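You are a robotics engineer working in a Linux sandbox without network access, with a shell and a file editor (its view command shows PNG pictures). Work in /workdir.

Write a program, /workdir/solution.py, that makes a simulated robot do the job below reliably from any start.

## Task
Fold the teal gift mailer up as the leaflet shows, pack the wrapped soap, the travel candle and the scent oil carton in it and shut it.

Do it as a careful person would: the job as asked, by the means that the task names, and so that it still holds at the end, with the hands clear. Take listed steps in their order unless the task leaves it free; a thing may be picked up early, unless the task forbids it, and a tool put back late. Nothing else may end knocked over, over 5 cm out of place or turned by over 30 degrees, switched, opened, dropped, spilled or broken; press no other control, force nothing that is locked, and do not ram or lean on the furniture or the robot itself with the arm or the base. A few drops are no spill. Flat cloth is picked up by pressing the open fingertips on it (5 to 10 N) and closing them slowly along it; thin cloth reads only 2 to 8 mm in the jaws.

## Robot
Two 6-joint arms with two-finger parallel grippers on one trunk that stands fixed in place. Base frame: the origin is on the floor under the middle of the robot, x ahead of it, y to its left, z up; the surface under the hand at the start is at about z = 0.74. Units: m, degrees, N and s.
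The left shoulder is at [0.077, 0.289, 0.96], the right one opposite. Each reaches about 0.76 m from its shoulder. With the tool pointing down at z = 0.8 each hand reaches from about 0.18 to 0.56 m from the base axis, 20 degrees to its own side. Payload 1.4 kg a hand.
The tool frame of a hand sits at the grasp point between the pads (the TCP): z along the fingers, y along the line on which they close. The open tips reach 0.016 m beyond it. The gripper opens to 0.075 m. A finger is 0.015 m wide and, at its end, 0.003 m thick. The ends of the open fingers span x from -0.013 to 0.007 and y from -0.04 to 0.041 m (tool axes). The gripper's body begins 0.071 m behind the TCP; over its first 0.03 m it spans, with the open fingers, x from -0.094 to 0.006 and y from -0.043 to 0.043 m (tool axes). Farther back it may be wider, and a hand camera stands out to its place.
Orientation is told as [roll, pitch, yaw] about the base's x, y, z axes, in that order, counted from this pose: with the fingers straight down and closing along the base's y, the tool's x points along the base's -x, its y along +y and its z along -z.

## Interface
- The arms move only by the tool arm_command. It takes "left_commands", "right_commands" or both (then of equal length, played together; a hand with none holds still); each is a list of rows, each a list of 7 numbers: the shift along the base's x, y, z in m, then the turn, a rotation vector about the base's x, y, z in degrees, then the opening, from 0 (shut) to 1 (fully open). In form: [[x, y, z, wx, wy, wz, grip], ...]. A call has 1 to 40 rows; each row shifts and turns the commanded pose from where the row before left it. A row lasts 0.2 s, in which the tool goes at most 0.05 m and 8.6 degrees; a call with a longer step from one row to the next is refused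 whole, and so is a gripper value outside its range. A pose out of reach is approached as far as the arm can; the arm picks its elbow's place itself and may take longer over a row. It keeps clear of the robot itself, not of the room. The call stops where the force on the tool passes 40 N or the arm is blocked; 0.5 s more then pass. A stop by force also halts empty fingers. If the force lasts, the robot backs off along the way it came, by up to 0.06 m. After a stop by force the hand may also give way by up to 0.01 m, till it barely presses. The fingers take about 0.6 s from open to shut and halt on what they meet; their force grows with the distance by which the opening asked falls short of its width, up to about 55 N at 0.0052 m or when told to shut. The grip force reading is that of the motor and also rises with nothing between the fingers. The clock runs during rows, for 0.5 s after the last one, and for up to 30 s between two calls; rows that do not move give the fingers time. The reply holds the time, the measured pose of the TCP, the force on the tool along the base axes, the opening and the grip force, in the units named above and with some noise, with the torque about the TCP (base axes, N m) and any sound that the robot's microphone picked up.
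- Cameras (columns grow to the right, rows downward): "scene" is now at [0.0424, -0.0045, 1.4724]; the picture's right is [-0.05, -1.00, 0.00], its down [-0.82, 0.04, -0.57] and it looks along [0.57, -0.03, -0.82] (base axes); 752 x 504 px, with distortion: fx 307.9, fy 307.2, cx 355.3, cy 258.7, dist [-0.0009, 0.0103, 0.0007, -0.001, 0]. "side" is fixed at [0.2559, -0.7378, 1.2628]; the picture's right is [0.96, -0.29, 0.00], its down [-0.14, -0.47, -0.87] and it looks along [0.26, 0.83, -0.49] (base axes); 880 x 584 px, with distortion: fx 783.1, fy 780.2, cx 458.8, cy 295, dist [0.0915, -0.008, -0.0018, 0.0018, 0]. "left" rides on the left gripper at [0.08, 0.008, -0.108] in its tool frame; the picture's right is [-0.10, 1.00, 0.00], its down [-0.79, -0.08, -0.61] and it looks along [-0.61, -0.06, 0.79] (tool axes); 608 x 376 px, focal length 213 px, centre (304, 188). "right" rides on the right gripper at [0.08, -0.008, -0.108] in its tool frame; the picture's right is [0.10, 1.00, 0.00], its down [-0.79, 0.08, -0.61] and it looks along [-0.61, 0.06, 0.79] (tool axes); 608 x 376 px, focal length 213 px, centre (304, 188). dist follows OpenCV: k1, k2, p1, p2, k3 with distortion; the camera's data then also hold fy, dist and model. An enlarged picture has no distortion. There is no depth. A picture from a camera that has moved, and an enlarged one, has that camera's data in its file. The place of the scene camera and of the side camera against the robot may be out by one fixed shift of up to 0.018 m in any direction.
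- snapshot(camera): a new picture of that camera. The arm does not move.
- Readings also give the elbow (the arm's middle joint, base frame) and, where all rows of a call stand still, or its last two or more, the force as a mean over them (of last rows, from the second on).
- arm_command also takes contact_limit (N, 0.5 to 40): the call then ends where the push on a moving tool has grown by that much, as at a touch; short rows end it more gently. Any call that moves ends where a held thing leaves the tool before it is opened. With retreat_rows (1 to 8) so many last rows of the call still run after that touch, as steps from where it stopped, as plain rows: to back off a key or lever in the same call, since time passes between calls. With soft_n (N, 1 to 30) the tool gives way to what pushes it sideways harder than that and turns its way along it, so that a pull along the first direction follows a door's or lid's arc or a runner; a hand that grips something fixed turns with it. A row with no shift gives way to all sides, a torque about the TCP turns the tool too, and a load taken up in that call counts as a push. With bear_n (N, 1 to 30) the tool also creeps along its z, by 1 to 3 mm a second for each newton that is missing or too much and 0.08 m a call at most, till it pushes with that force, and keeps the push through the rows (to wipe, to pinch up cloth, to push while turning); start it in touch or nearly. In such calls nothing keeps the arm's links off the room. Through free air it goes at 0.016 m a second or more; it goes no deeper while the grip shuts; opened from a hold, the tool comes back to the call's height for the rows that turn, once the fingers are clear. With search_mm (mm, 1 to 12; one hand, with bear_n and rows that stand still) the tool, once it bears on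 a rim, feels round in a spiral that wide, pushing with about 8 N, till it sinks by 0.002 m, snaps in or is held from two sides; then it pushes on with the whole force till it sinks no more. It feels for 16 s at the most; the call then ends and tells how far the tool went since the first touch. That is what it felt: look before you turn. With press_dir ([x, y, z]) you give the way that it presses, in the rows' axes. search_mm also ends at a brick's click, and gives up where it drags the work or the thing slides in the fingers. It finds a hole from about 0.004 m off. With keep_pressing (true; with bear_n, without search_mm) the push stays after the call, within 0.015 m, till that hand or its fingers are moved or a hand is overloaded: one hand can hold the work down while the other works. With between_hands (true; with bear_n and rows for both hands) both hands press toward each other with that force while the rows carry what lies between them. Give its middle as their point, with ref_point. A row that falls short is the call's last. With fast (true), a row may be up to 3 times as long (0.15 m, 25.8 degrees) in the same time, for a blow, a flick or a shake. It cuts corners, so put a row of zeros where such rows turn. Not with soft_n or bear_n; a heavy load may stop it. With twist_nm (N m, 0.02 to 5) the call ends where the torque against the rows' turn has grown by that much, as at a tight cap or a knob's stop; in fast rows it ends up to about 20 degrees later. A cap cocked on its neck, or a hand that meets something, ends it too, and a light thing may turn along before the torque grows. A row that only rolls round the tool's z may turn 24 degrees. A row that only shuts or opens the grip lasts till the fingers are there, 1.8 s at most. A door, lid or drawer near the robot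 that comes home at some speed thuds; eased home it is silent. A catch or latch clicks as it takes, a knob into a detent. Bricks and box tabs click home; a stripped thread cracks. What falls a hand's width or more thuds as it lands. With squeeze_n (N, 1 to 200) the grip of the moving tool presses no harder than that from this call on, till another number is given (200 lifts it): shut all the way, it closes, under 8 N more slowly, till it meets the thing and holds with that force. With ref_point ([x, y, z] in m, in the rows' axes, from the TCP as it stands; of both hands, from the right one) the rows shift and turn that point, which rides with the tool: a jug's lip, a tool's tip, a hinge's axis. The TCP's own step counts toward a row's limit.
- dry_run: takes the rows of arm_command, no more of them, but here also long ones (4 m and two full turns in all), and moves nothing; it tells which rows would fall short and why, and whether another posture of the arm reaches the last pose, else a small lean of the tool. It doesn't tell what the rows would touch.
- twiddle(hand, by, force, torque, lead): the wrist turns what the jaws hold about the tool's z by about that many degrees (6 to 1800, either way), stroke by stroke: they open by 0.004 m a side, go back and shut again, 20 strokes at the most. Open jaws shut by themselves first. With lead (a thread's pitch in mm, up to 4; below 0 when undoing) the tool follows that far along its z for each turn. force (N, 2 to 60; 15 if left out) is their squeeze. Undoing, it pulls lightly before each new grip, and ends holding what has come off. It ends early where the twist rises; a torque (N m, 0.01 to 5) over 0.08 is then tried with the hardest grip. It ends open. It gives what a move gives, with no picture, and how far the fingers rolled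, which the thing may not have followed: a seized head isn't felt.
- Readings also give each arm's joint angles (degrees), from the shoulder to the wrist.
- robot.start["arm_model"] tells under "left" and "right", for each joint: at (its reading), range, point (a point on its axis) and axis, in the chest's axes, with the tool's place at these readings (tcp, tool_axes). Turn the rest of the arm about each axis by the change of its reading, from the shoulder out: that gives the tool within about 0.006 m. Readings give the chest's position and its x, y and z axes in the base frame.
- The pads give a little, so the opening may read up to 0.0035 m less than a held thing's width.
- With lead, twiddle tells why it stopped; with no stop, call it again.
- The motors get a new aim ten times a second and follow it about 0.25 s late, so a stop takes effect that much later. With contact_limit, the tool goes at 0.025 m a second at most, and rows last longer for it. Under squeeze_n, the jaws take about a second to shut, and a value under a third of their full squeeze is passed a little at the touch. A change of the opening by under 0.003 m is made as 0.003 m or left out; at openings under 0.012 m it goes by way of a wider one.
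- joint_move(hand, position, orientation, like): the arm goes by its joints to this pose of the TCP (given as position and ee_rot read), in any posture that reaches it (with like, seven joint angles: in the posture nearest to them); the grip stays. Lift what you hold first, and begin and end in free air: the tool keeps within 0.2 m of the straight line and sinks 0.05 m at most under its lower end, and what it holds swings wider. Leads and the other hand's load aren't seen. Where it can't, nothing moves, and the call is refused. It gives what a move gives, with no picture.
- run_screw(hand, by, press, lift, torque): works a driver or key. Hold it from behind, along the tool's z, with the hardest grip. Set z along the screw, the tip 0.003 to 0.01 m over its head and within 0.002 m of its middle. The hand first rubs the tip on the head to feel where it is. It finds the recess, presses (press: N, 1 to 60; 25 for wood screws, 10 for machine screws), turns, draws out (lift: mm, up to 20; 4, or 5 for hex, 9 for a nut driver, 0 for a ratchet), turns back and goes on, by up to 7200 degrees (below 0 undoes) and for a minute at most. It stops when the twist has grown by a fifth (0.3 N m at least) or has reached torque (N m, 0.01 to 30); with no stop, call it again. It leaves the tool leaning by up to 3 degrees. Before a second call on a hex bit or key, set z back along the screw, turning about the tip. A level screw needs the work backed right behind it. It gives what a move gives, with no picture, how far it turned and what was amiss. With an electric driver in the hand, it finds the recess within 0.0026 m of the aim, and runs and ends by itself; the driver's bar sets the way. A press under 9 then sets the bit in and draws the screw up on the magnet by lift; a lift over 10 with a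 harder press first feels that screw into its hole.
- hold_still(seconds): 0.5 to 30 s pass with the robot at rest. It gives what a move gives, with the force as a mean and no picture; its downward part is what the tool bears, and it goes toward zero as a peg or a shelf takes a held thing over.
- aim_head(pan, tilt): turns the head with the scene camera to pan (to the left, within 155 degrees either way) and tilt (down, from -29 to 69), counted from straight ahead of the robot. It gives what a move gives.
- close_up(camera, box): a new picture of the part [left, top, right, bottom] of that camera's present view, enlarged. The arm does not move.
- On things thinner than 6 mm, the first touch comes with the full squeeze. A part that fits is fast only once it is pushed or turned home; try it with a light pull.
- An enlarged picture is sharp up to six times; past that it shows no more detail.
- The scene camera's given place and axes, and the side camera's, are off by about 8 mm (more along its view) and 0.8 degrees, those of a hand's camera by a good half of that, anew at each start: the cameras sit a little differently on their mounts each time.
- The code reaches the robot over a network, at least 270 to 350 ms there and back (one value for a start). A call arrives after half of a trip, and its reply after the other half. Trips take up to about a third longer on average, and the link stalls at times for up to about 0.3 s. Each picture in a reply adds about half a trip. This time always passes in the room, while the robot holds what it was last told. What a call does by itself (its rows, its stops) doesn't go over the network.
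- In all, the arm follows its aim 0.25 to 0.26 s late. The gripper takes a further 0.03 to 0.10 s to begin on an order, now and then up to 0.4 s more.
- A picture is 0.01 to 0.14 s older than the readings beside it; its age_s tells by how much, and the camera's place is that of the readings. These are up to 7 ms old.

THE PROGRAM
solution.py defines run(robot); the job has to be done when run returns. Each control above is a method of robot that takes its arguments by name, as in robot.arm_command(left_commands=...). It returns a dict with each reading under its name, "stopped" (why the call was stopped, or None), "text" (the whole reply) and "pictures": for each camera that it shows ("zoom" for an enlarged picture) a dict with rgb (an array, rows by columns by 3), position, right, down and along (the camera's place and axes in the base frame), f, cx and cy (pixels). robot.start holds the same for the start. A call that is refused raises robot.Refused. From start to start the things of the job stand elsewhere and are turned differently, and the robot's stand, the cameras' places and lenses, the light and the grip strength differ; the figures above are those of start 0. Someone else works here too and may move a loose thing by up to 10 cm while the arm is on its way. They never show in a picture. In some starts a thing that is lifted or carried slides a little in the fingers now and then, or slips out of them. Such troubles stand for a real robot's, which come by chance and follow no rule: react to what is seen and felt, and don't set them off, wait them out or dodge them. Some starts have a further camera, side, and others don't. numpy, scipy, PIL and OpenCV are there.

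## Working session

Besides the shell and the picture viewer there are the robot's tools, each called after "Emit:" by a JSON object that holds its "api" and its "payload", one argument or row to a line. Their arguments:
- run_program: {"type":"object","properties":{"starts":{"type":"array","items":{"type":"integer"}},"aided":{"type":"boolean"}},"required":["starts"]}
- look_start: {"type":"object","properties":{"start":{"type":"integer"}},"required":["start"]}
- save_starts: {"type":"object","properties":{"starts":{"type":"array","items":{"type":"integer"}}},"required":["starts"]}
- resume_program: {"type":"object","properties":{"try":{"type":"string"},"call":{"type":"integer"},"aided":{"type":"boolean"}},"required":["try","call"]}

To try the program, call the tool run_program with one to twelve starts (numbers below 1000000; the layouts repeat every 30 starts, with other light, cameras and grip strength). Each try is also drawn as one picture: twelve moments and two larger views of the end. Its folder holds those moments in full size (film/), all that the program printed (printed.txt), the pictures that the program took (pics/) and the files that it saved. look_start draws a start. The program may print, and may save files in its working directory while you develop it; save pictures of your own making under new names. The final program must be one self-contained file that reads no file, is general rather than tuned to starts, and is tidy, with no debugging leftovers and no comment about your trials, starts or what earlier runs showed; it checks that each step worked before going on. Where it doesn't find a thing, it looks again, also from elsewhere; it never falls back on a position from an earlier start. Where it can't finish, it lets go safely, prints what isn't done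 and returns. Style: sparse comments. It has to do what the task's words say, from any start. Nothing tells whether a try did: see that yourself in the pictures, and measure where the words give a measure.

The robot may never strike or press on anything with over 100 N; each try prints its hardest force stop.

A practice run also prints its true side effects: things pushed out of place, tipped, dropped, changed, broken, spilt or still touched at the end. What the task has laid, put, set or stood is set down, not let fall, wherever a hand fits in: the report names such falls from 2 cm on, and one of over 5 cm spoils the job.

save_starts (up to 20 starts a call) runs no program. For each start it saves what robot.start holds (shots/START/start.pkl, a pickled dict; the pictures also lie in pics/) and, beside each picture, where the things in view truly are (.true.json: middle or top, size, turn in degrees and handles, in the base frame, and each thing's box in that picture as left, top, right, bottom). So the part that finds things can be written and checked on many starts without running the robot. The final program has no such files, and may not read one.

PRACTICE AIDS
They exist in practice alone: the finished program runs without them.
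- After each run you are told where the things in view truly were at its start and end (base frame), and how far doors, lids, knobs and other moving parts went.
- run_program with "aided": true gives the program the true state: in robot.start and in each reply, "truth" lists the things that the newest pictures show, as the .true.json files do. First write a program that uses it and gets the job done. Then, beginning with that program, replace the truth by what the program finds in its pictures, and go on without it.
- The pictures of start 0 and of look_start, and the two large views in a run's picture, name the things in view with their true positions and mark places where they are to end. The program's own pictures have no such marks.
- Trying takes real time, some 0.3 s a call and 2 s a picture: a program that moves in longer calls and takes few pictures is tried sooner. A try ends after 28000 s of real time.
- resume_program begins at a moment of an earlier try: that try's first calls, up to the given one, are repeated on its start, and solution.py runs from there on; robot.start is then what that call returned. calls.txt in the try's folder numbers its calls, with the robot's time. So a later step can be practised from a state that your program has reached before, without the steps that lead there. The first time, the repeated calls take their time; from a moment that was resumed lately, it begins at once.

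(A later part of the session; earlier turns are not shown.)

View /workdir/v_ends.png

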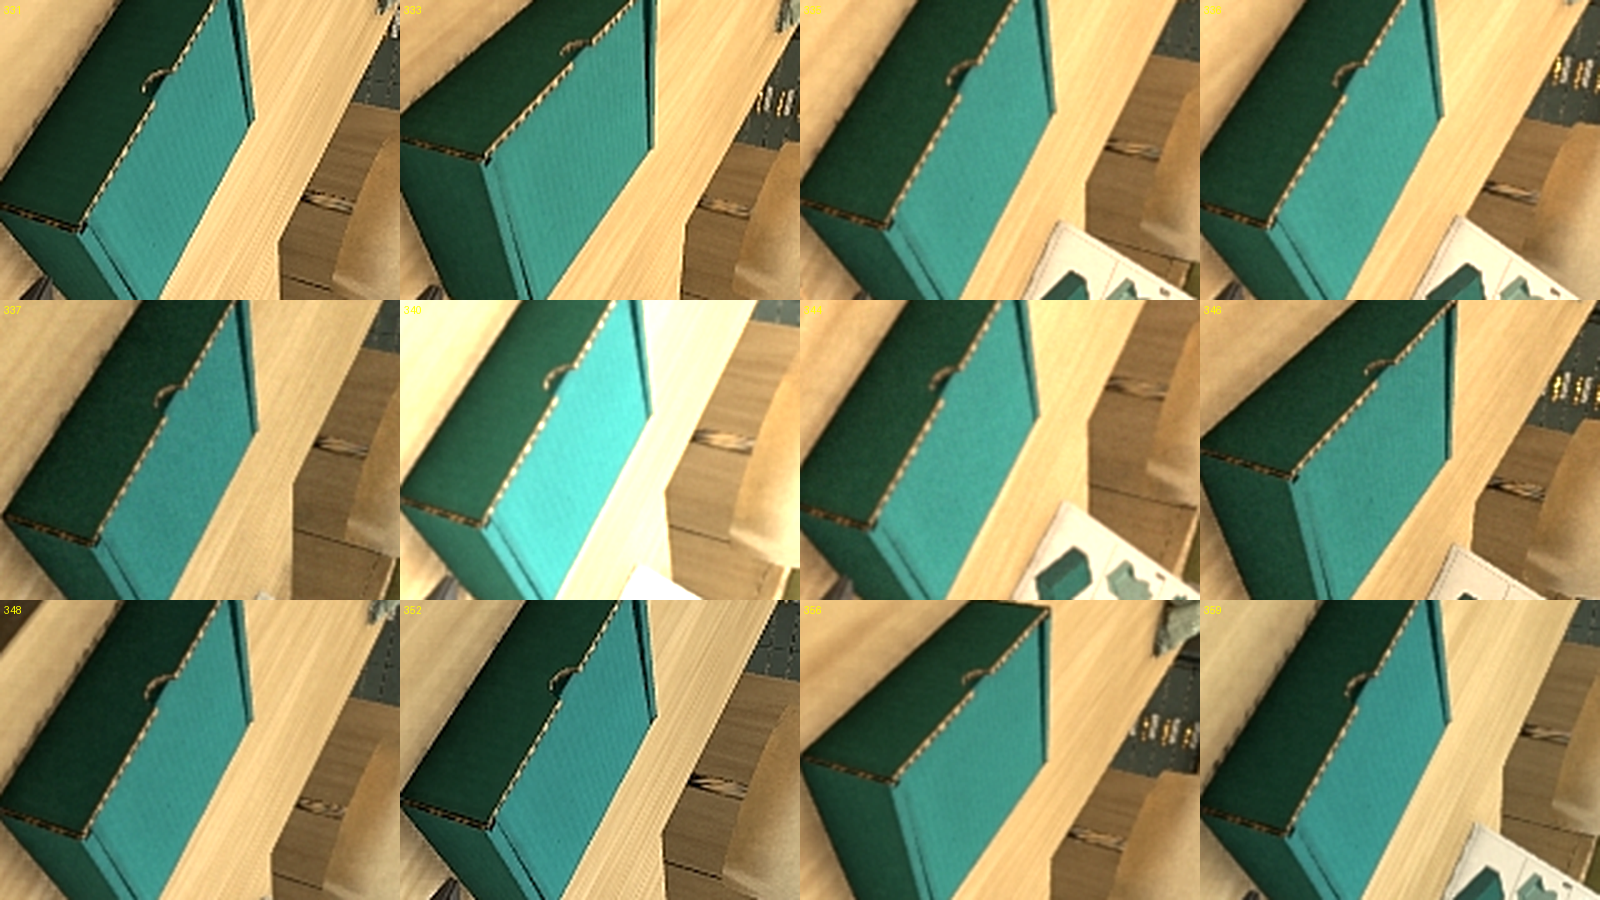

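Emit:
{"api": "run_program", "payload": {
  "starts": [360,364,368,369,371,373,375,377,379]
}}

```text
start 360: the program ran to its end; ended at 1224 s after 530 calls; force stops 0; side effects: none; picture: runs/131_start360/film.png
truly, at the start (base frame, m): teal gift mailer middle [0.413, 0.13, 0.741], turned -81.0 degrees; wrapped soap middle [0.474, -0.154, 0.759], turned 101.0 degrees; teal gift mailer inside top [0.417, 0.131, 0.743], turned -81.0 degrees; travel candle middle [0.385, -0.163, 0.761], turned 98.0 degrees; scent oil carton middle [0.302, -0.182, 0.761], turned 93.0 degrees; teal gift mailer front wall middle [0.332, 0.117, 0.741], turned to 0.0 degrees (shut 90.0, open 0.0); teal gift mailer left front ear middle [0.316, 0.23, 0.741], turned to -0.0 degrees (shut 90.0, open 0.0); teal gift mailer right front ear middle [0.351, 0.005, 0.741], turned to -0.0 degrees (shut 90.0, open 0.0); gift goods board middle [0.385, -0.167, 0.744], turned 98.0 degrees; teal gift mailer left outer wall middle [0.394, 0.249, 0.741], turned to -0.0 degrees (shut 90.0, open 0.0); teal gift mailer right outer wall middle [0.431, 0.01, 0.741], turned to -0.0 degrees (shut 90.0, open 0.0); teal gift mailer left wall top middle [0.389, 0.28, 0.741], turned to 0.0 degrees (shut 90.0, open 0.0); teal gift mailer back wall middle [0.493, 0.143, 0.741], turned to -0.0 degrees (shut 90.0, open 0.0); teal gift mailer right wall top middle [0.436, -0.02, 0.741], turned to 0.0 degrees (shut 90.0, open 0.0); teal gift mailer left inner wall middle [0.385, 0.31, 0.741], turned to 0.0 degrees (shut 90.0, open 0.0); teal gift mailer right inner wall middle [0.441, -0.05, 0.741], turned to 0.0 degrees (shut 90.0, open 0.0)
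truly, at the end (base frame, m): teal gift mailer middle [0.422, 0.048, 0.741], turned -89.0 degrees; wrapped soap middle [0.424, 0.005, 0.753], turned 2.0 degrees; teal gift mailer inside top [0.426, 0.048, 0.743], turned -89.0 degrees; travel candle middle [0.438, 0.062, 0.755], turned 79.0 degrees; scent oil carton middle [0.424, 0.104, 0.755], turned 5.0 degrees; gift goods board middle [0.385, -0.167, 0.744], turned 98.0 degrees; teal gift mailer left front ear middle [0.389, 0.137, 0.768], turned to 89.5 degrees (shut 90.0, open 0.0); teal gift mailer left wall top middle [0.42, 0.138, 0.796], turned to 92.4 degrees (shut 90.0, open 0.0); teal gift mailer left outer wall middle [0.42, 0.141, 0.769], turned to 89.5 degrees (shut 90.0, open 0.0); teal gift mailer left inner wall middle [0.42, 0.134, 0.769], turned to 86.9 degrees (shut 90.0, open 0.0); teal gift mailer left lid wing middle [0.421, 0.13, 0.774], turned to 90.7 degrees (shut 90.0, open 0.0); teal gift mailer left back ear middle [0.45, 0.139, 0.767], turned to 89.5 degrees (shut 90.0, open 0.0); teal gift mailer right front ear middle [0.393, -0.043, 0.768], turned to 89.5 degrees (shut 90.0, open 0.0); teal gift mailer right wall top middle [0.424, -0.042, 0.796], turned to 92.7 degrees (shut 90.0, open 0.0); teal gift mailer right outer wall middle [0.424, -0.046, 0.769], turned to 89.5 degrees (shut 90.0, open 0.0); teal gift mailer right inner wall middle [0.424, -0.039, 0.769], turned to 86.5 degrees (shut 90.0, open 0.0)
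truly, parts that move: teal gift mailer front wall turns from 90 (shut) to 0 (open) degrees: 0 at the start, 0 to 148.5 on the way, 89.1 at the end; teal gift mailer left front ear turns from 90 (shut) to 0 (open) degrees: -0 at the start, -32.2 to 152.2 on the way, 89.5 at the end; teal gift mailer right front ear turns from 90 (shut) to 0 (open) degrees: -0 at the start, -32.2 to 170.1 on the way, 89.5 at the end; teal gift mailer left outer wall turns from 90 (shut) to 0 (open) degrees: -0 at the start, -0.1 to 90.5 on the way, 89.5 at the end; teal gift mailer right outer wall turns from 90 (shut) to 0 (open) degrees: -0 at the start, -0.1 to 91 on the way, 89.5 at the end; teal gift mailer left wall top turns from 90 (shut) to 0 (open) degrees: 0 at the start, 0 to 98.3 on the way, 92.4 at the end; teal gift mailer back wall turns from 90 (shut) to 0 (open) degrees: -0 at the start, -0.1 to 148.2 on the way, 91.3 at the end; teal gift mailer right wall top turns from 90 (shut) to 0 (open) degrees: 0 at the start, -0.1 to 94 on the way, 92.7 at the end
The mailer is folded, packed and shut.

start 364: the program ran to its end; ended at 1091 s after 479 calls; force stops 0; side effects: none; picture: runs/131_start364/film.png
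truly, at the start (base frame, m): teal gift mailer middle [0.416, 0.211, 0.741], turned -66.0 degrees; wrapped soap middle [0.48, -0.061, 0.759], turned -161.0 degrees; teal gift mailer inside top [0.42, 0.212, 0.743], turned -66.0 degrees; travel candle middle [0.502, -0.149, 0.761], turned -164.0 degrees; scent oil carton middle [0.533, -0.228, 0.761], turned -169.0 degrees; teal gift mailer front wall middle [0.342, 0.177, 0.741], turned to 0.0 degrees (shut 90.0, open 0.0); teal gift mailer right front ear middle [0.39, 0.074, 0.741], turned to -0.0 degrees (shut 90.0, open 0.0); teal gift mailer left front ear middle [0.296, 0.281, 0.741], turned to -0.0 degrees (shut 90.0, open 0.0); teal gift mailer right outer wall middle [0.466, 0.1, 0.741], turned to -0.0 degrees (shut 90.0, open 0.0); teal gift mailer right wall top middle [0.479, 0.072, 0.741], turned to 0.0 degrees (shut 90.0, open 0.0); teal gift mailer left outer wall middle [0.366, 0.321, 0.741], turned to -0.0 degrees (shut 90.0, open 0.0); teal gift mailer right inner wall middle [0.491, 0.045, 0.741], turned to 0.0 degrees (shut 90.0, open 0.0); teal gift mailer back wall middle [0.491, 0.244, 0.741], turned to -0.0 degrees (shut 90.0, open 0.0); teal gift mailer left wall top middle [0.354, 0.349, 0.741], turned to 0.0 degrees (shut 90.0, open 0.0); teal gift mailer right back ear middle [0.536, 0.14, 0.741], turned to 0.0 degrees (shut 90.0, open 0.0); teal gift mailer left inner wall middle [0.341, 0.376, 0.741], turned to 0.0 degrees (shut 90.0, open 0.0)
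truly, at the end (base frame, m): teal gift mailer middle [0.441, 0.119, 0.741], turned -79.0 degrees; wrapped soap middle [0.438, 0.079, 0.753], turned -173.0 degrees; teal gift mailer inside top [0.445, 0.12, 0.743], turned -79.0 degrees; travel candle middle [0.455, 0.135, 0.755], turned -169.0 degrees; scent oil carton middle [0.43, 0.174, 0.755], turned -166.0 degrees; teal gift mailer left wall top middle [0.424, 0.208, 0.796], turned to 93.0 degrees (shut 90.0, open 0.0); teal gift mailer left front ear middle [0.394, 0.202, 0.768], turned to 89.5 degrees (shut 90.0, open 0.0); teal gift mailer left outer wall middle [0.423, 0.211, 0.769], turned to 89.5 degrees (shut 90.0, open 0.0); teal gift mailer left inner wall middle [0.425, 0.204, 0.769], turned to 86.2 degrees (shut 90.0, open 0.0); teal gift mailer left lid wing middle [0.426, 0.2, 0.774], turned to 91.2 degrees (shut 90.0, open 0.0); teal gift mailer left back ear middle [0.453, 0.214, 0.767], turned to 89.5 degrees (shut 90.0, open 0.0); teal gift mailer front wall middle [0.387, 0.109, 0.769], turned to 89.1 degrees (shut 90.0, open 0.0); gift goods board middle [0.506, -0.148, 0.744], turned -164.0 degrees; teal gift mailer tuck flap middle [0.39, 0.11, 0.768], turned to 88.3 degrees (shut 90.0, open 0.0); teal gift mailer lid middle [0.441, 0.12, 0.794], turned to 91.2 degrees (shut 90.0, open 0.0)
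truly, parts that move: teal gift mailer front wall turns from 90 (shut) to 0 (open) degrees: 0 at the start, 0 to 149.7 on the way, 89.1 at the end; teal gift mailer right front ear turns from 90 (shut) to 0 (open) degrees: -0 at the start, -36.1 to 167.6 on the way, 89.5 at the end; teal gift mailer left front ear turns from 90 (shut) to 0 (open) degrees: -0 at the start, -36.1 to 152.6 on the way, 89.5 at the end; teal gift mailer right outer wall turns from 90 (shut) to 0 (open) degrees: -0 at the start, -0.1 to 90.5 on the way, 89.5 at the end; teal gift mailer right wall top turns from 90 (shut) to 0 (open) degrees: 0 at the start, -0.1 to 90.7 on the way, 86.8 at the end; teal gift mailer left outer wall turns from 90 (shut) to 0 (open) degrees: -0 at the start, -0.1 to 90.5 on the way, 89.5 at the end; teal gift mailer right inner wall turns from 90 (shut) to 0 (open) degrees: 0 at the start, -0.1 to 111.4 on the way, 92.5 at the end; teal gift mailer back wall turns from 90 (shut) to 0 (open) degrees: -0 at the start, -0.1 to 147.7 on the way, 91.3 at the end
The mailer is folded, packed and shut.

start 368: the program ran to its end; ended at 1157 s after 486 calls; force stops 1, the hardest at 40 N; side effects: none; picture: runs/131_start368/film.png
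truly, at the start (base frame, m): teal gift mailer middle [0.454, 0.151, 0.741], turned -71.0 degrees; wrapped soap middle [0.524, -0.142, 0.759], turned -63.0 degrees; teal gift mailer inside top [0.458, 0.152, 0.743], turned -71.0 degrees; travel candle middle [0.607, -0.108, 0.761], turned -66.0 degrees; scent oil carton middle [0.682, -0.066, 0.761], turned -71.0 degrees; teal gift mailer front wall middle [0.377, 0.124, 0.741], turned to 0.0 degrees (shut 90.0, open 0.0); teal gift mailer left front ear middle [0.34, 0.231, 0.741], turned to -0.0 degrees (shut 90.0, open 0.0); teal gift mailer left outer wall middle [0.413, 0.265, 0.741], turned to -0.0 degrees (shut 90.0, open 0.0); teal gift mailer left wall top middle [0.403, 0.294, 0.741], turned to 0.0 degrees (shut 90.0, open 0.0); teal gift mailer right front ear middle [0.416, 0.017, 0.741], turned to -0.0 degrees (shut 90.0, open 0.0); teal gift mailer left inner wall middle [0.393, 0.323, 0.741], turned to 0.0 degrees (shut 90.0, open 0.0); teal gift mailer back wall middle [0.531, 0.178, 0.741], turned to -0.0 degrees (shut 90.0, open 0.0); teal gift mailer right outer wall middle [0.494, 0.037, 0.741], turned to -0.0 degrees (shut 90.0, open 0.0); teal gift mailer left back ear middle [0.492, 0.285, 0.741], turned to 0.0 degrees (shut 90.0, open 0.0); teal gift mailer right wall top middle [0.505, 0.008, 0.741], turned to 0.0 degrees (shut 90.0, open 0.0); teal gift mailer right inner wall middle [0.515, -0.021, 0.741], turned to 0.0 degrees (shut 90.0, open 0.0)
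truly, at the end (base frame, m): teal gift mailer middle [0.418, 0.097, 0.741], turned -88.0 degrees; wrapped soap middle [0.418, 0.056, 0.753], turned -178.0 degrees; teal gift mailer inside top [0.422, 0.097, 0.743], turned -88.0 degrees; travel candle middle [0.435, 0.11, 0.755], turned -83.0 degrees; scent oil carton middle [0.416, 0.154, 0.755], turned -176.0 degrees; teal gift mailer left front ear middle [0.385, 0.186, 0.768], turned to 89.5 degrees (shut 90.0, open 0.0); teal gift mailer left wall top middle [0.415, 0.187, 0.796], turned to 93.2 degrees (shut 90.0, open 0.0); teal gift mailer left outer wall middle [0.415, 0.19, 0.769], turned to 89.5 degrees (shut 90.0, open 0.0); teal gift mailer left inner wall middle [0.416, 0.183, 0.769], turned to 86.1 degrees (shut 90.0, open 0.0); teal gift mailer left lid wing middle [0.416, 0.177, 0.774], turned to 94.4 degrees (shut 90.0, open 0.0); teal gift mailer left back ear middle [0.445, 0.188, 0.767], turned to 89.5 degrees (shut 90.0, open 0.0); teal gift mailer front wall middle [0.364, 0.095, 0.769], turned to 89.2 degrees (shut 90.0, open 0.0); teal gift mailer tuck flap middle [0.367, 0.095, 0.768], turned to 88.2 degrees (shut 90.0, open 0.0); teal gift mailer lid middle [0.419, 0.097, 0.794], turned to 91.3 degrees (shut 90.0, open 0.0)
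truly, parts that move: teal gift mailer front wall turns from 90 (shut) to 0 (open) degrees: 0 at the start, 0 to 150.9 on the way, 89.2 at the end; teal gift mailer left front ear turns from 90 (shut) to 0 (open) degrees: -0 at the start, -40.8 to 153.7 on the way, 89.5 at the end; teal gift mailer left outer wall turns from 90 (shut) to 0 (open) degrees: -0 at the start, -0.1 to 90.5 on the way, 89.5 at the end; teal gift mailer left wall top turns from 90 (shut) to 0 (open) degrees: 0 at the start, 0 to 98.8 on the way, 93.2 at the end; teal gift mailer right front ear turns from 90 (shut) to 0 (open) degrees: -0 at the start, -40.8 to 166.1 on the way, 89.5 at the end; teal gift mailer left inner wall turns from 90 (shut) to 0 (open) degrees: 0 at the start, 0 to 106.6 on the way, 86.1 at the end; teal gift mailer back wall turns from 90 (shut) to 0 (open) degrees: -0 at the start, -0 to 148.6 on the way, 91.2 at the end; teal gift mailer right outer wall turns from 90 (shut) to 0 (open) degrees: -0 at the start, -0.1 to 90.6 on the way, 89.5 at the end
The mailer is folded, packed and shut.

start 369: the program ran to its end; ended at 1106 s after 478 calls; force stops 1, the hardest at 40 N; side effects: none; picture: runs/131_start369/film.png
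truly, at the start (base frame, m): teal gift mailer middle [0.437, 0.034, 0.741], turned -137.0 degrees; wrapped soap middle [0.315, -0.282, 0.759], turned -102.0 degrees; teal gift mailer inside top [0.44, 0.031, 0.743], turned -137.0 degrees; travel candle middle [0.401, -0.309, 0.761], turned -105.0 degrees; scent oil carton middle [0.485, -0.324, 0.761], turned -110.0 degrees; teal gift mailer right front ear middle [0.299, 0.016, 0.741], turned to -0.0 degrees (shut 90.0, open 0.0); teal gift mailer right outer wall middle [0.348, -0.048, 0.741], turned to -0.0 degrees (shut 90.0, open 0.0); teal gift mailer right wall top middle [0.326, -0.069, 0.741], turned to 0.0 degrees (shut 90.0, open 0.0); teal gift mailer right inner wall middle [0.304, -0.09, 0.741], turned to 0.0 degrees (shut 90.0, open 0.0); teal gift mailer front wall middle [0.382, 0.094, 0.741], turned to 0.0 degrees (shut 90.0, open 0.0); teal gift mailer right back ear middle [0.408, -0.102, 0.741], turned to 0.0 degrees (shut 90.0, open 0.0); gift goods board middle [0.402, -0.305, 0.744], turned -105.0 degrees; teal gift mailer back wall middle [0.493, -0.026, 0.741], turned to -0.0 degrees (shut 90.0, open 0.0); teal gift mailer left front ear middle [0.466, 0.17, 0.741], turned to -0.0 degrees (shut 90.0, open 0.0); teal gift mailer left outer wall middle [0.526, 0.116, 0.741], turned to -0.0 degrees (shut 90.0, open 0.0); teal gift mailer right lid wing middle [0.473, -0.154, 0.741], turned to 0.0 degrees (shut 90.0, open 0.0)
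truly, at the end (base frame, m): teal gift mailer middle [0.41, 0.083, 0.741], turned -91.0 degrees; wrapped soap middle [0.404, 0.037, 0.753], turned -180.0 degrees; teal gift mailer inside top [0.414, 0.083, 0.743], turned -91.0 degrees; travel candle middle [0.427, 0.094, 0.755], turned -104.0 degrees; scent oil carton middle [0.408, 0.137, 0.755], turned -177.0 degrees; gift goods board middle [0.402, -0.305, 0.744], turned -105.0 degrees; teal gift mailer left front ear middle [0.381, 0.173, 0.768], turned to 89.5 degrees (shut 90.0, open 0.0); teal gift mailer left wall top middle [0.411, 0.173, 0.796], turned to 93.1 degrees (shut 90.0, open 0.0); teal gift mailer left outer wall middle [0.411, 0.176, 0.769], turned to 89.5 degrees (shut 90.0, open 0.0); teal gift mailer left inner wall middle [0.411, 0.169, 0.769], turned to 86.2 degrees (shut 90.0, open 0.0); teal gift mailer left lid wing middle [0.412, 0.164, 0.774], turned to 90.6 degrees (shut 90.0, open 0.0); teal gift mailer left back ear middle [0.441, 0.172, 0.767], turned to 89.5 degrees (shut 90.0, open 0.0); teal gift mailer front wall middle [0.355, 0.084, 0.769], turned to 89.2 degrees (shut 90.0, open 0.0); teal gift mailer tuck flap middle [0.358, 0.084, 0.768], turned to 88.3 degrees (shut 90.0, open 0.0); teal gift mailer lid middle [0.41, 0.083, 0.794], turned to 91.2 degrees (shut 90.0, open 0.0)
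truly, parts that move: teal gift mailer right front ear turns from 90 (shut) to 0 (open) degrees: -0 at the start, -39.3 to 171.8 on the way, 89.5 at the end; teal gift mailer right outer wall turns from 90 (shut) to 0 (open) degrees: -0 at the start, -0.1 to 91.4 on the way, 89.5 at the end; teal gift mailer right wall top turns from 90 (shut) to 0 (open) degrees: 0 at the start, -0.2 to 94.1 on the way, 91.4 at the end; teal gift mailer right inner wall turns from 90 (shut) to 0 (open) degrees: 0 at the start, 0 to 111.6 on the way, 87.9 at the end; teal gift mailer front wall turns from 90 (shut) to 0 (open) degrees: 0 at the start, 0 to 150.5 on the way, 89.2 at the end; teal gift mailer right back ear turns from 90 (shut) to 0 (open) degrees: 0 at the start, -24.9 to 164.7 on the way, 89.5 at the end; teal gift mailer back wall turns from 90 (shut) to 0 (open) degrees: -0 at the start, -0 to 148.1 on the way, 91.3 at the end; teal gift mailer left front ear turns from 90 (shut) to 0 (open) degrees: -0 at the start, -39.3 to 153.6 on the way, 89.5 at the end
The mailer is folded, packed and shut.

start 371: the program ran to its end; ended at 1063 s after 466 calls; force stops 0; side effects: none; picture: runs/131_start371/film.png
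truly, at the start (base frame, m): teal gift mailer middle [0.363, 0.286, 0.741], turned -64.0 degrees; wrapped soap middle [0.519, -0.092, 0.759], turned 105.0 degrees; teal gift mailer inside top [0.367, 0.288, 0.743], turned -64.0 degrees; travel candle middle [0.43, -0.108, 0.761], turned 102.0 degrees; scent oil carton middle [0.348, -0.133, 0.761], turned 97.0 degrees; teal gift mailer front wall middle [0.29, 0.251, 0.741], turned to 0.0 degrees (shut 90.0, open 0.0); teal gift mailer right front ear middle [0.34, 0.149, 0.741], turned to -0.0 degrees (shut 90.0, open 0.0); teal gift mailer left front ear middle [0.242, 0.354, 0.741], turned to -0.0 degrees (shut 90.0, open 0.0); teal gift mailer right outer wall middle [0.416, 0.177, 0.741], turned to -0.0 degrees (shut 90.0, open 0.0); teal gift mailer back wall middle [0.437, 0.322, 0.741], turned to -0.0 degrees (shut 90.0, open 0.0); teal gift mailer left outer wall middle [0.311, 0.395, 0.741], turned to -0.0 degrees (shut 90.0, open 0.0); teal gift mailer right wall top middle [0.429, 0.149, 0.741], turned to 0.0 degrees (shut 90.0, open 0.0); teal gift mailer left wall top middle [0.297, 0.423, 0.741], turned to 0.0 degrees (shut 90.0, open 0.0); teal gift mailer right back ear middle [0.485, 0.219, 0.741], turned to 0.0 degrees (shut 90.0, open 0.0); teal gift mailer right inner wall middle [0.442, 0.122, 0.741], turned to 0.0 degrees (shut 90.0, open 0.0); teal gift mailer left back ear middle [0.386, 0.423, 0.741], turned to 0.0 degrees (shut 90.0, open 0.0)
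truly, at the end (base frame, m): teal gift mailer middle [0.42, 0.105, 0.741], turned -88.0 degrees; wrapped soap middle [0.423, 0.061, 0.753], turned 3.0 degrees; teal gift mailer inside top [0.424, 0.105, 0.743], turned -88.0 degrees; travel candle middle [0.435, 0.118, 0.755], turned 77.0 degrees; scent oil carton middle [0.42, 0.161, 0.755], turned 4.0 degrees; teal gift mailer left front ear middle [0.386, 0.193, 0.768], turned to 89.5 degrees (shut 90.0, open 0.0); teal gift mailer left wall top middle [0.417, 0.195, 0.796], turned to 92.5 degrees (shut 90.0, open 0.0); teal gift mailer left outer wall middle [0.417, 0.198, 0.769], turned to 89.5 degrees (shut 90.0, open 0.0); teal gift mailer left inner wall middle [0.417, 0.191, 0.769], turned to 86.8 degrees (shut 90.0, open 0.0); teal gift mailer left lid wing middle [0.418, 0.185, 0.774], turned to 94.2 degrees (shut 90.0, open 0.0); teal gift mailer left back ear middle [0.447, 0.196, 0.767], turned to 89.5 degrees (shut 90.0, open 0.0); teal gift mailer front wall middle [0.366, 0.103, 0.769], turned to 89.1 degrees (shut 90.0, open 0.0); teal gift mailer tuck flap middle [0.369, 0.103, 0.768], turned to 88.3 degrees (shut 90.0, open 0.0); gift goods board middle [0.431, -0.111, 0.744], turned 102.0 degrees; teal gift mailer lid middle [0.421, 0.105, 0.794], turned to 91.2 degrees (shut 90.0, open 0.0)
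truly, parts that move: teal gift mailer front wall turns from 90 (shut) to 0 (open) degrees: 0 at the start, 0 to 150.1 on the way, 89.1 at the end; teal gift mailer right front ear turns from 90 (shut) to 0 (open) degrees: -0 at the start, -37.8 to 165.5 on the way, 89.5 at the end; teal gift mailer left front ear turns from 90 (shut) to 0 (open) degrees: -0 at the start, -37.8 to 151.1 on the way, 89.5 at the end; teal gift mailer right outer wall turns from 90 (shut) to 0 (open) degrees: -0 at the start, -0.1 to 90.5 on the way, 89.5 at the end; teal gift mailer back wall turns from 90 (shut) to 0 (open) degrees: -0 at the start, -0.1 to 150.4 on the way, 91.3 at the end; teal gift mailer left outer wall turns from 90 (shut) to 0 (open) degrees: -0 at the start, -0.1 to 90.5 on the way, 89.5 at the end; teal gift mailer right wall top turns from 90 (shut) to 0 (open) degrees: 0 at the start, 0 to 92.8 on the way, 90.3 at the end; teal gift mailer left wall top turns from 90 (shut) to 0 (open) degrees: 0 at the start, 0 to 98.4 on the way, 92.5 at the end
The mailer is folded, packed and shut.

start 373: the program ran to its end; ended at 1133 s after 477 calls; force stops 0; side effects: none; picture: runs/131_start373/film.png
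truly, at the start (base frame, m): teal gift mailer middle [0.455, 0.121, 0.741], turned -61.0 degrees; wrapped soap middle [0.646, -0.224, 0.759], turned 114.0 degrees; teal gift mailer inside top [0.459, 0.123, 0.743], turned -61.0 degrees; travel candle middle [0.56, -0.252, 0.761], turned 111.0 degrees; scent oil carton middle [0.483, -0.288, 0.761], turned 106.0 degrees; teal gift mailer left front ear middle [0.33, 0.182, 0.741], turned to -0.0 degrees (shut 90.0, open 0.0); teal gift mailer front wall middle [0.384, 0.082, 0.741], turned to 0.0 degrees (shut 90.0, open 0.0); teal gift mailer left outer wall middle [0.397, 0.227, 0.741], turned to -0.0 degrees (shut 90.0, open 0.0); teal gift mailer left wall top middle [0.382, 0.254, 0.741], turned to 0.0 degrees (shut 90.0, open 0.0); teal gift mailer left inner wall middle [0.367, 0.281, 0.741], turned to 0.0 degrees (shut 90.0, open 0.0); teal gift mailer right front ear middle [0.44, -0.017, 0.741], turned to -0.0 degrees (shut 90.0, open 0.0); teal gift mailer left back ear middle [0.471, 0.259, 0.741], turned to 0.0 degrees (shut 90.0, open 0.0); teal gift mailer right outer wall middle [0.514, 0.015, 0.741], turned to -0.0 degrees (shut 90.0, open 0.0); teal gift mailer back wall middle [0.527, 0.161, 0.741], turned to -0.0 degrees (shut 90.0, open 0.0); teal gift mailer right wall top middle [0.529, -0.012, 0.741], turned to 0.0 degrees (shut 90.0, open 0.0); teal gift mailer right inner wall middle [0.544, -0.038, 0.741], turned to 0.0 degrees (shut 90.0, open 0.0)
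truly, at the end (base frame, m): teal gift mailer middle [0.424, 0.092, 0.741], turned -89.0 degrees; wrapped soap middle [0.427, 0.048, 0.753], turned -179.0 degrees; teal gift mailer inside top [0.428, 0.092, 0.743], turned -89.0 degrees; travel candle middle [0.44, 0.104, 0.755], turned 108.0 degrees; scent oil carton middle [0.42, 0.143, 0.755], turned -176.0 degrees; teal gift mailer left front ear middle [0.391, 0.182, 0.768], turned to 89.5 degrees (shut 90.0, open 0.0); teal gift mailer left wall top middle [0.422, 0.182, 0.796], turned to 93.2 degrees (shut 90.0, open 0.0); teal gift mailer left outer wall middle [0.422, 0.186, 0.769], turned to 89.5 degrees (shut 90.0, open 0.0); teal gift mailer left inner wall middle [0.422, 0.179, 0.769], turned to 86.0 degrees (shut 90.0, open 0.0); teal gift mailer left lid wing middle [0.423, 0.174, 0.774], turned to 91.0 degrees (shut 90.0, open 0.0); teal gift mailer left back ear middle [0.452, 0.183, 0.767], turned to 89.5 degrees (shut 90.0, open 0.0); gift goods board middle [0.561, -0.256, 0.744], turned 111.0 degrees; teal gift mailer front wall middle [0.369, 0.091, 0.769], turned to 89.2 degrees (shut 90.0, open 0.0); teal gift mailer tuck flap middle [0.373, 0.091, 0.768], turned to 88.1 degrees (shut 90.0, open 0.0); teal gift mailer lid middle [0.424, 0.092, 0.794], turned to 91.4 degrees (shut 90.0, open 0.0)
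truly, parts that move: teal gift mailer left front ear turns from 90 (shut) to 0 (open) degrees: -0 at the start, -39.4 to 152.7 on the way, 89.5 at the end; teal gift mailer front wall turns from 90 (shut) to 0 (open) degrees: 0 at the start, 0 to 150.5 on the way, 89.2 at the end; teal gift mailer left outer wall turns from 90 (shut) to 0 (open) degrees: -0 at the start, -0.1 to 90.5 on the way, 89.5 at the end; teal gift mailer left wall top turns from 90 (shut) to 0 (open) degrees: 0 at the start, 0 to 98.6 on the way, 93.2 at the end; teal gift mailer left inner wall turns from 90 (shut) to 0 (open) degrees: 0 at the start, 0 to 108.1 on the way, 86 at the end; teal gift mailer right front ear turns from 90 (shut) to 0 (open) degrees: -0 at the start, -39.4 to 171.4 on the way, 89.5 at the end; teal gift mailer left back ear turns from 90 (shut) to 0 (open) degrees: 0 at the start, -26.1 to 171.9 on the way, 89.5 at the end; teal gift mailer right outer wall turns from 90 (shut) to 0 (open) degrees: -0 at the start, -0.1 to 90.6 on the way, 89.5 at the end
The mailer is folded, packed and shut.

start 375: the program ran to its end; ended at 1145 s after 499 calls; force stops 0; side effects: none; picture: runs/131_start375/film.png
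truly, at the start (base frame, m): teal gift mailer middle [0.451, 0.075, 0.741], turned -51.0 degrees; wrapped soap middle [0.499, -0.248, 0.759], turned -85.0 degrees; teal gift mailer inside top [0.454, 0.078, 0.743], turned -51.0 degrees; travel candle middle [0.589, -0.248, 0.761], turned -88.0 degrees; scent oil carton middle [0.673, -0.238, 0.761], turned -93.0 degrees; teal gift mailer left front ear middle [0.317, 0.113, 0.741], turned to -0.0 degrees (shut 90.0, open 0.0); teal gift mailer left outer wall middle [0.374, 0.169, 0.741], turned to -0.0 degrees (shut 90.0, open 0.0); teal gift mailer front wall middle [0.388, 0.024, 0.741], turned to 0.0 degrees (shut 90.0, open 0.0); teal gift mailer left wall top middle [0.355, 0.193, 0.741], turned to 0.0 degrees (shut 90.0, open 0.0); teal gift mailer left inner wall middle [0.336, 0.216, 0.741], turned to 0.0 degrees (shut 90.0, open 0.0); teal gift mailer left back ear middle [0.441, 0.214, 0.741], turned to 0.0 degrees (shut 90.0, open 0.0); teal gift mailer back wall middle [0.514, 0.127, 0.741], turned to -0.0 degrees (shut 90.0, open 0.0); teal gift mailer right front ear middle [0.461, -0.063, 0.741], turned to -0.0 degrees (shut 90.0, open 0.0); teal gift mailer right outer wall middle [0.527, -0.018, 0.741], turned to -0.0 degrees (shut 90.0, open 0.0); teal gift mailer left lid wing middle [0.512, 0.257, 0.741], turned to 0.0 degrees (shut 90.0, open 0.0); teal gift mailer right wall top middle [0.547, -0.042, 0.741], turned to 0.0 degrees (shut 90.0, open 0.0)
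truly, at the end (base frame, m): teal gift mailer middle [0.42, 0.1, 0.741], turned -87.0 degrees; wrapped soap middle [0.422, 0.055, 0.753], turned 4.0 degrees; teal gift mailer inside top [0.424, 0.1, 0.743], turned -87.0 degrees; travel candle middle [0.432, 0.113, 0.755], turned -90.0 degrees; scent oil carton middle [0.42, 0.154, 0.755], turned -174.0 degrees; teal gift mailer left front ear middle [0.385, 0.188, 0.768], turned to 89.5 degrees (shut 90.0, open 0.0); teal gift mailer left wall top middle [0.415, 0.19, 0.796], turned to 93.1 degrees (shut 90.0, open 0.0); teal gift mailer left outer wall middle [0.415, 0.193, 0.769], turned to 89.5 degrees (shut 90.0, open 0.0); teal gift mailer left inner wall middle [0.416, 0.186, 0.769], turned to 86.2 degrees (shut 90.0, open 0.0); teal gift mailer left lid wing middle [0.416, 0.181, 0.774], turned to 90.4 degrees (shut 90.0, open 0.0); teal gift mailer left back ear middle [0.445, 0.191, 0.767], turned to 89.5 degrees (shut 90.0, open 0.0); teal gift mailer front wall middle [0.366, 0.097, 0.769], turned to 89.3 degrees (shut 90.0, open 0.0); teal gift mailer tuck flap middle [0.369, 0.097, 0.768], turned to 88.1 degrees (shut 90.0, open 0.0); teal gift mailer lid middle [0.421, 0.1, 0.794], turned to 91.5 degrees (shut 90.0, open 0.0); gift goods board middle [0.588, -0.244, 0.744], turned -88.0 degrees; teal gift mailer back wall middle [0.474, 0.103, 0.769], turned to 91.1 degrees (shut 90.0, open 0.0)
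truly, parts that move: teal gift mailer left front ear turns from 90 (shut) to 0 (open) degrees: -0 at the start, -30.4 to 152.6 on the way, 89.5 at the end; teal gift mailer left outer wall turns from 90 (shut) to 0 (open) degrees: -0 at the start, -0.1 to 90.5 on the way, 89.5 at the end; teal gift mailer front wall turns from 90 (shut) to 0 (open) degrees: 0 at the start, 0 to 148.1 on the way, 89.3 at the end; teal gift mailer left wall top turns from 90 (shut) to 0 (open) degrees: 0 at the start, 0 to 98.2 on the way, 93.1 at the end; teal gift mailer left inner wall turns from 90 (shut) to 0 (open) degrees: 0 at the start, 0 to 109.7 on the way, 86.2 at the end; teal gift mailer left back ear turns from 90 (shut) to 0 (open) degrees: 0 at the start, -26.2 to 171.2 on the way, 89.5 at the end; teal gift mailer back wall turns from 90 (shut) to 0 (open) degrees: -0 at the start, -0 to 148.5 on the way, 91.1 at the end; teal gift mailer right front ear turns from 90 (shut) to 0 (open) degrees: -0 at the start, -30.4 to 168.3 on the way, 89.5 at the end
The mailer is folded, packed and shut.

start 377: the program ran to its end; ended at 1115 s after 488 calls; force stops 0; side effects: none; picture: runs/131_start377/film.png
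truly, at the start (base frame, m): teal gift mailer middle [0.478, 0.293, 0.741], turned -77.0 degrees; wrapped soap middle [0.421, -0.127, 0.759], turned -79.0 degrees; teal gift mailer inside top [0.482, 0.294, 0.743], turned -77.0 degrees; travel candle middle [0.51, -0.118, 0.761], turned -82.0 degrees; scent oil carton middle [0.594, -0.1, 0.761], turned -87.0 degrees; teal gift mailer front wall middle [0.399, 0.274, 0.741], turned to 0.0 degrees (shut 90.0, open 0.0); teal gift mailer right front ear middle [0.427, 0.164, 0.741], turned to -0.0 degrees (shut 90.0, open 0.0); teal gift mailer right outer wall middle [0.507, 0.175, 0.741], turned to -0.0 degrees (shut 90.0, open 0.0); teal gift mailer left front ear middle [0.374, 0.385, 0.741], turned to -0.0 degrees (shut 90.0, open 0.0); teal gift mailer right wall top middle [0.514, 0.145, 0.741], turned to 0.0 degrees (shut 90.0, open 0.0); teal gift mailer right inner wall middle [0.521, 0.116, 0.741], turned to 0.0 degrees (shut 90.0, open 0.0); teal gift mailer left outer wall middle [0.45, 0.411, 0.741], turned to -0.0 degrees (shut 90.0, open 0.0); teal gift mailer back wall middle [0.558, 0.312, 0.741], turned to -0.0 degrees (shut 90.0, open 0.0); teal gift mailer right back ear middle [0.583, 0.201, 0.741], turned to 0.0 degrees (shut 90.0, open 0.0); teal gift mailer left wall top middle [0.443, 0.441, 0.741], turned to 0.0 degrees (shut 90.0, open 0.0); teal gift mailer left inner wall middle [0.436, 0.47, 0.741], turned to 0.0 degrees (shut 90.0, open 0.0)
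truly, at the end (base frame, m): teal gift mailer middle [0.425, 0.105, 0.741], turned -87.0 degrees; wrapped soap middle [0.428, 0.064, 0.753], turned -176.0 degrees; teal gift mailer inside top [0.429, 0.105, 0.743], turned -87.0 degrees; travel candle middle [0.437, 0.119, 0.755], turned -100.0 degrees; scent oil carton middle [0.423, 0.163, 0.755], turned -174.0 degrees; teal gift mailer left front ear middle [0.389, 0.193, 0.768], turned to 89.5 degrees (shut 90.0, open 0.0); teal gift mailer left wall top middle [0.42, 0.195, 0.797], turned to 87.0 degrees (shut 90.0, open 0.0); teal gift mailer left outer wall middle [0.42, 0.198, 0.769], turned to 89.5 degrees (shut 90.0, open 0.0); teal gift mailer left inner wall middle [0.42, 0.191, 0.77], turned to 92.3 degrees (shut 90.0, open 0.0); teal gift mailer left lid wing middle [0.421, 0.187, 0.774], turned to 90.5 degrees (shut 90.0, open 0.0); teal gift mailer left back ear middle [0.45, 0.197, 0.767], turned to 89.5 degrees (shut 90.0, open 0.0); teal gift mailer front wall middle [0.371, 0.102, 0.769], turned to 89.1 degrees (shut 90.0, open 0.0); teal gift mailer tuck flap middle [0.374, 0.102, 0.768], turned to 88.4 degrees (shut 90.0, open 0.0); teal gift mailer lid middle [0.425, 0.105, 0.794], turned to 91.2 degrees (shut 90.0, open 0.0); gift goods board middle [0.51, -0.114, 0.744], turned -82.0 degrees
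truly, parts that move: teal gift mailer front wall turns from 90 (shut) to 0 (open) degrees: 0 at the start, 0 to 152.9 on the way, 89.1 at the end; teal gift mailer right front ear turns from 90 (shut) to 0 (open) degrees: -0 at the start, -47.9 to 170.2 on the way, 89.5 at the end; teal gift mailer right outer wall turns from 90 (shut) to 0 (open) degrees: -0 at the start, -0.1 to 90.5 on the way, 89.5 at the end; teal gift mailer left front ear turns from 90 (shut) to 0 (open) degrees: -0 at the start, -47.9 to 153.9 on the way, 89.5 at the end; teal gift mailer right wall top turns from 90 (shut) to 0 (open) degrees: 0 at the start, -0.6 to 94 on the way, 91.4 at the end; teal gift mailer right inner wall turns from 90 (shut) to 0 (open) degrees: 0 at the start, -0.1 to 110.3 on the way, 87.8 at the end; teal gift mailer left outer wall turns from 90 (shut) to 0 (open) degrees: -0 at the start, -0.2 to 90.5 on the way, 89.5 at the end; teal gift mailer back wall turns from 90 (shut) to 0 (open) degrees: -0 at the start, -0 to 148.1 on the way, 91.4 at the end
The mailer is folded, packed and shut.

start 379: the program ran to its end; ended at 1203 s after 512 calls; force stops 0; side effects: none; picture: runs/131_start379/film.png
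truly, at the start (base frame, m): teal gift mailer middle [0.44, 0.225, 0.741], turned -78.0 degrees; wrapped soap middle [0.534, -0.101, 0.759], turned 95.0 degrees; teal gift mailer inside top [0.443, 0.226, 0.743], turned -78.0 degrees; travel candle middle [0.444, -0.1, 0.761], turned 92.0 degrees; scent oil carton middle [0.359, -0.109, 0.761], turned 87.0 degrees; teal gift mailer front wall middle [0.36, 0.207, 0.741], turned to 0.0 degrees (shut 90.0, open 0.0); teal gift mailer right front ear middle [0.386, 0.097, 0.741], turned to -0.0 degrees (shut 90.0, open 0.0); teal gift mailer left front ear middle [0.337, 0.318, 0.741], turned to -0.0 degrees (shut 90.0, open 0.0); teal gift mailer right outer wall middle [0.466, 0.107, 0.741], turned to -0.0 degrees (shut 90.0, open 0.0); teal gift mailer left outer wall middle [0.413, 0.343, 0.741], turned to -0.0 degrees (shut 90.0, open 0.0); teal gift mailer right wall top middle [0.472, 0.077, 0.741], turned to 0.0 degrees (shut 90.0, open 0.0); teal gift mailer back wall middle [0.519, 0.243, 0.741], turned to -0.0 degrees (shut 90.0, open 0.0); teal gift mailer left wall top middle [0.407, 0.373, 0.741], turned to 0.0 degrees (shut 90.0, open 0.0); teal gift mailer right inner wall middle [0.479, 0.047, 0.741], turned to 0.0 degrees (shut 90.0, open 0.0); teal gift mailer right back ear middle [0.542, 0.131, 0.741], turned to 0.0 degrees (shut 90.0, open 0.0); teal gift mailer left inner wall middle [0.4, 0.403, 0.741], turned to 0.0 degrees (shut 90.0, open 0.0)
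truly, at the end (base frame, m): teal gift mailer middle [0.429, 0.099, 0.741], turned -86.0 degrees; wrapped soap middle [0.431, 0.056, 0.753], turned 5.0 degrees; teal gift mailer inside top [0.433, 0.099, 0.743], turned -86.0 degrees; travel candle middle [0.445, 0.113, 0.755], turned 66.0 degrees; scent oil carton middle [0.427, 0.155, 0.755], turned 8.0 degrees; teal gift mailer left wall top middle [0.422, 0.189, 0.796], turned to 92.7 degrees (shut 90.0, open 0.0); teal gift mailer left front ear middle [0.392, 0.187, 0.768], turned to 89.5 degrees (shut 90.0, open 0.0); teal gift mailer left outer wall middle [0.422, 0.192, 0.769], turned to 89.5 degrees (shut 90.0, open 0.0); teal gift mailer left inner wall middle [0.423, 0.185, 0.769], turned to 86.5 degrees (shut 90.0, open 0.0); teal gift mailer left lid wing middle [0.423, 0.179, 0.774], turned to 94.7 degrees (shut 90.0, open 0.0); teal gift mailer left back ear middle [0.452, 0.191, 0.767], turned to 89.5 degrees (shut 90.0, open 0.0); teal gift mailer front wall middle [0.374, 0.095, 0.769], turned to 89.1 degrees (shut 90.0, open 0.0); teal gift mailer tuck flap middle [0.377, 0.095, 0.768], turned to 88.3 degrees (shut 90.0, open 0.0); teal gift mailer lid middle [0.429, 0.099, 0.794], turned to 91.2 degrees (shut 90.0, open 0.0); gift goods board middle [0.444, -0.104, 0.744], turned 92.0 degrees; teal gift mailer back wall middle [0.482, 0.103, 0.769], turned to 91.3 degrees (shut 90.0, open 0.0)
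truly, parts that move: teal gift mailer front wall turns from 90 (shut) to 0 (open) degrees: 0 at the start, 0 to 150 on the way, 89.1 at the end; teal gift mailer right front ear turns from 90 (shut) to 0 (open) degrees: -0 at the start, -37.5 to 163 on the way, 89.5 at the end; teal gift mailer left front ear turns from 90 (shut) to 0 (open) degrees: -0 at the start, -37.5 to 152 on the way, 89.5 at the end; teal gift mailer right outer wall turns from 90 (shut) to 0 (open) degrees: -0 at the start, -0.1 to 90.5 on the way, 89.5 at the end; teal gift mailer left outer wall turns from 90 (shut) to 0 (open) degrees: -0 at the start, -0.1 to 90.5 on the way, 89.5 at the end; teal gift mailer right wall top turns from 90 (shut) to 0 (open) degrees: 0 at the start, 0 to 94.5 on the way, 92.3 at the end; teal gift mailer back wall turns from 90 (shut) to 0 (open) degrees: -0 at the start, -0 to 148.2 on the way, 91.3 at the end; teal gift mailer left wall top turns from 90 (shut) to 0 (open) degrees: 0 at the start, 0 to 98.2 on the way, 92.7 at the end
The mailer is folded, packed and shut.
```

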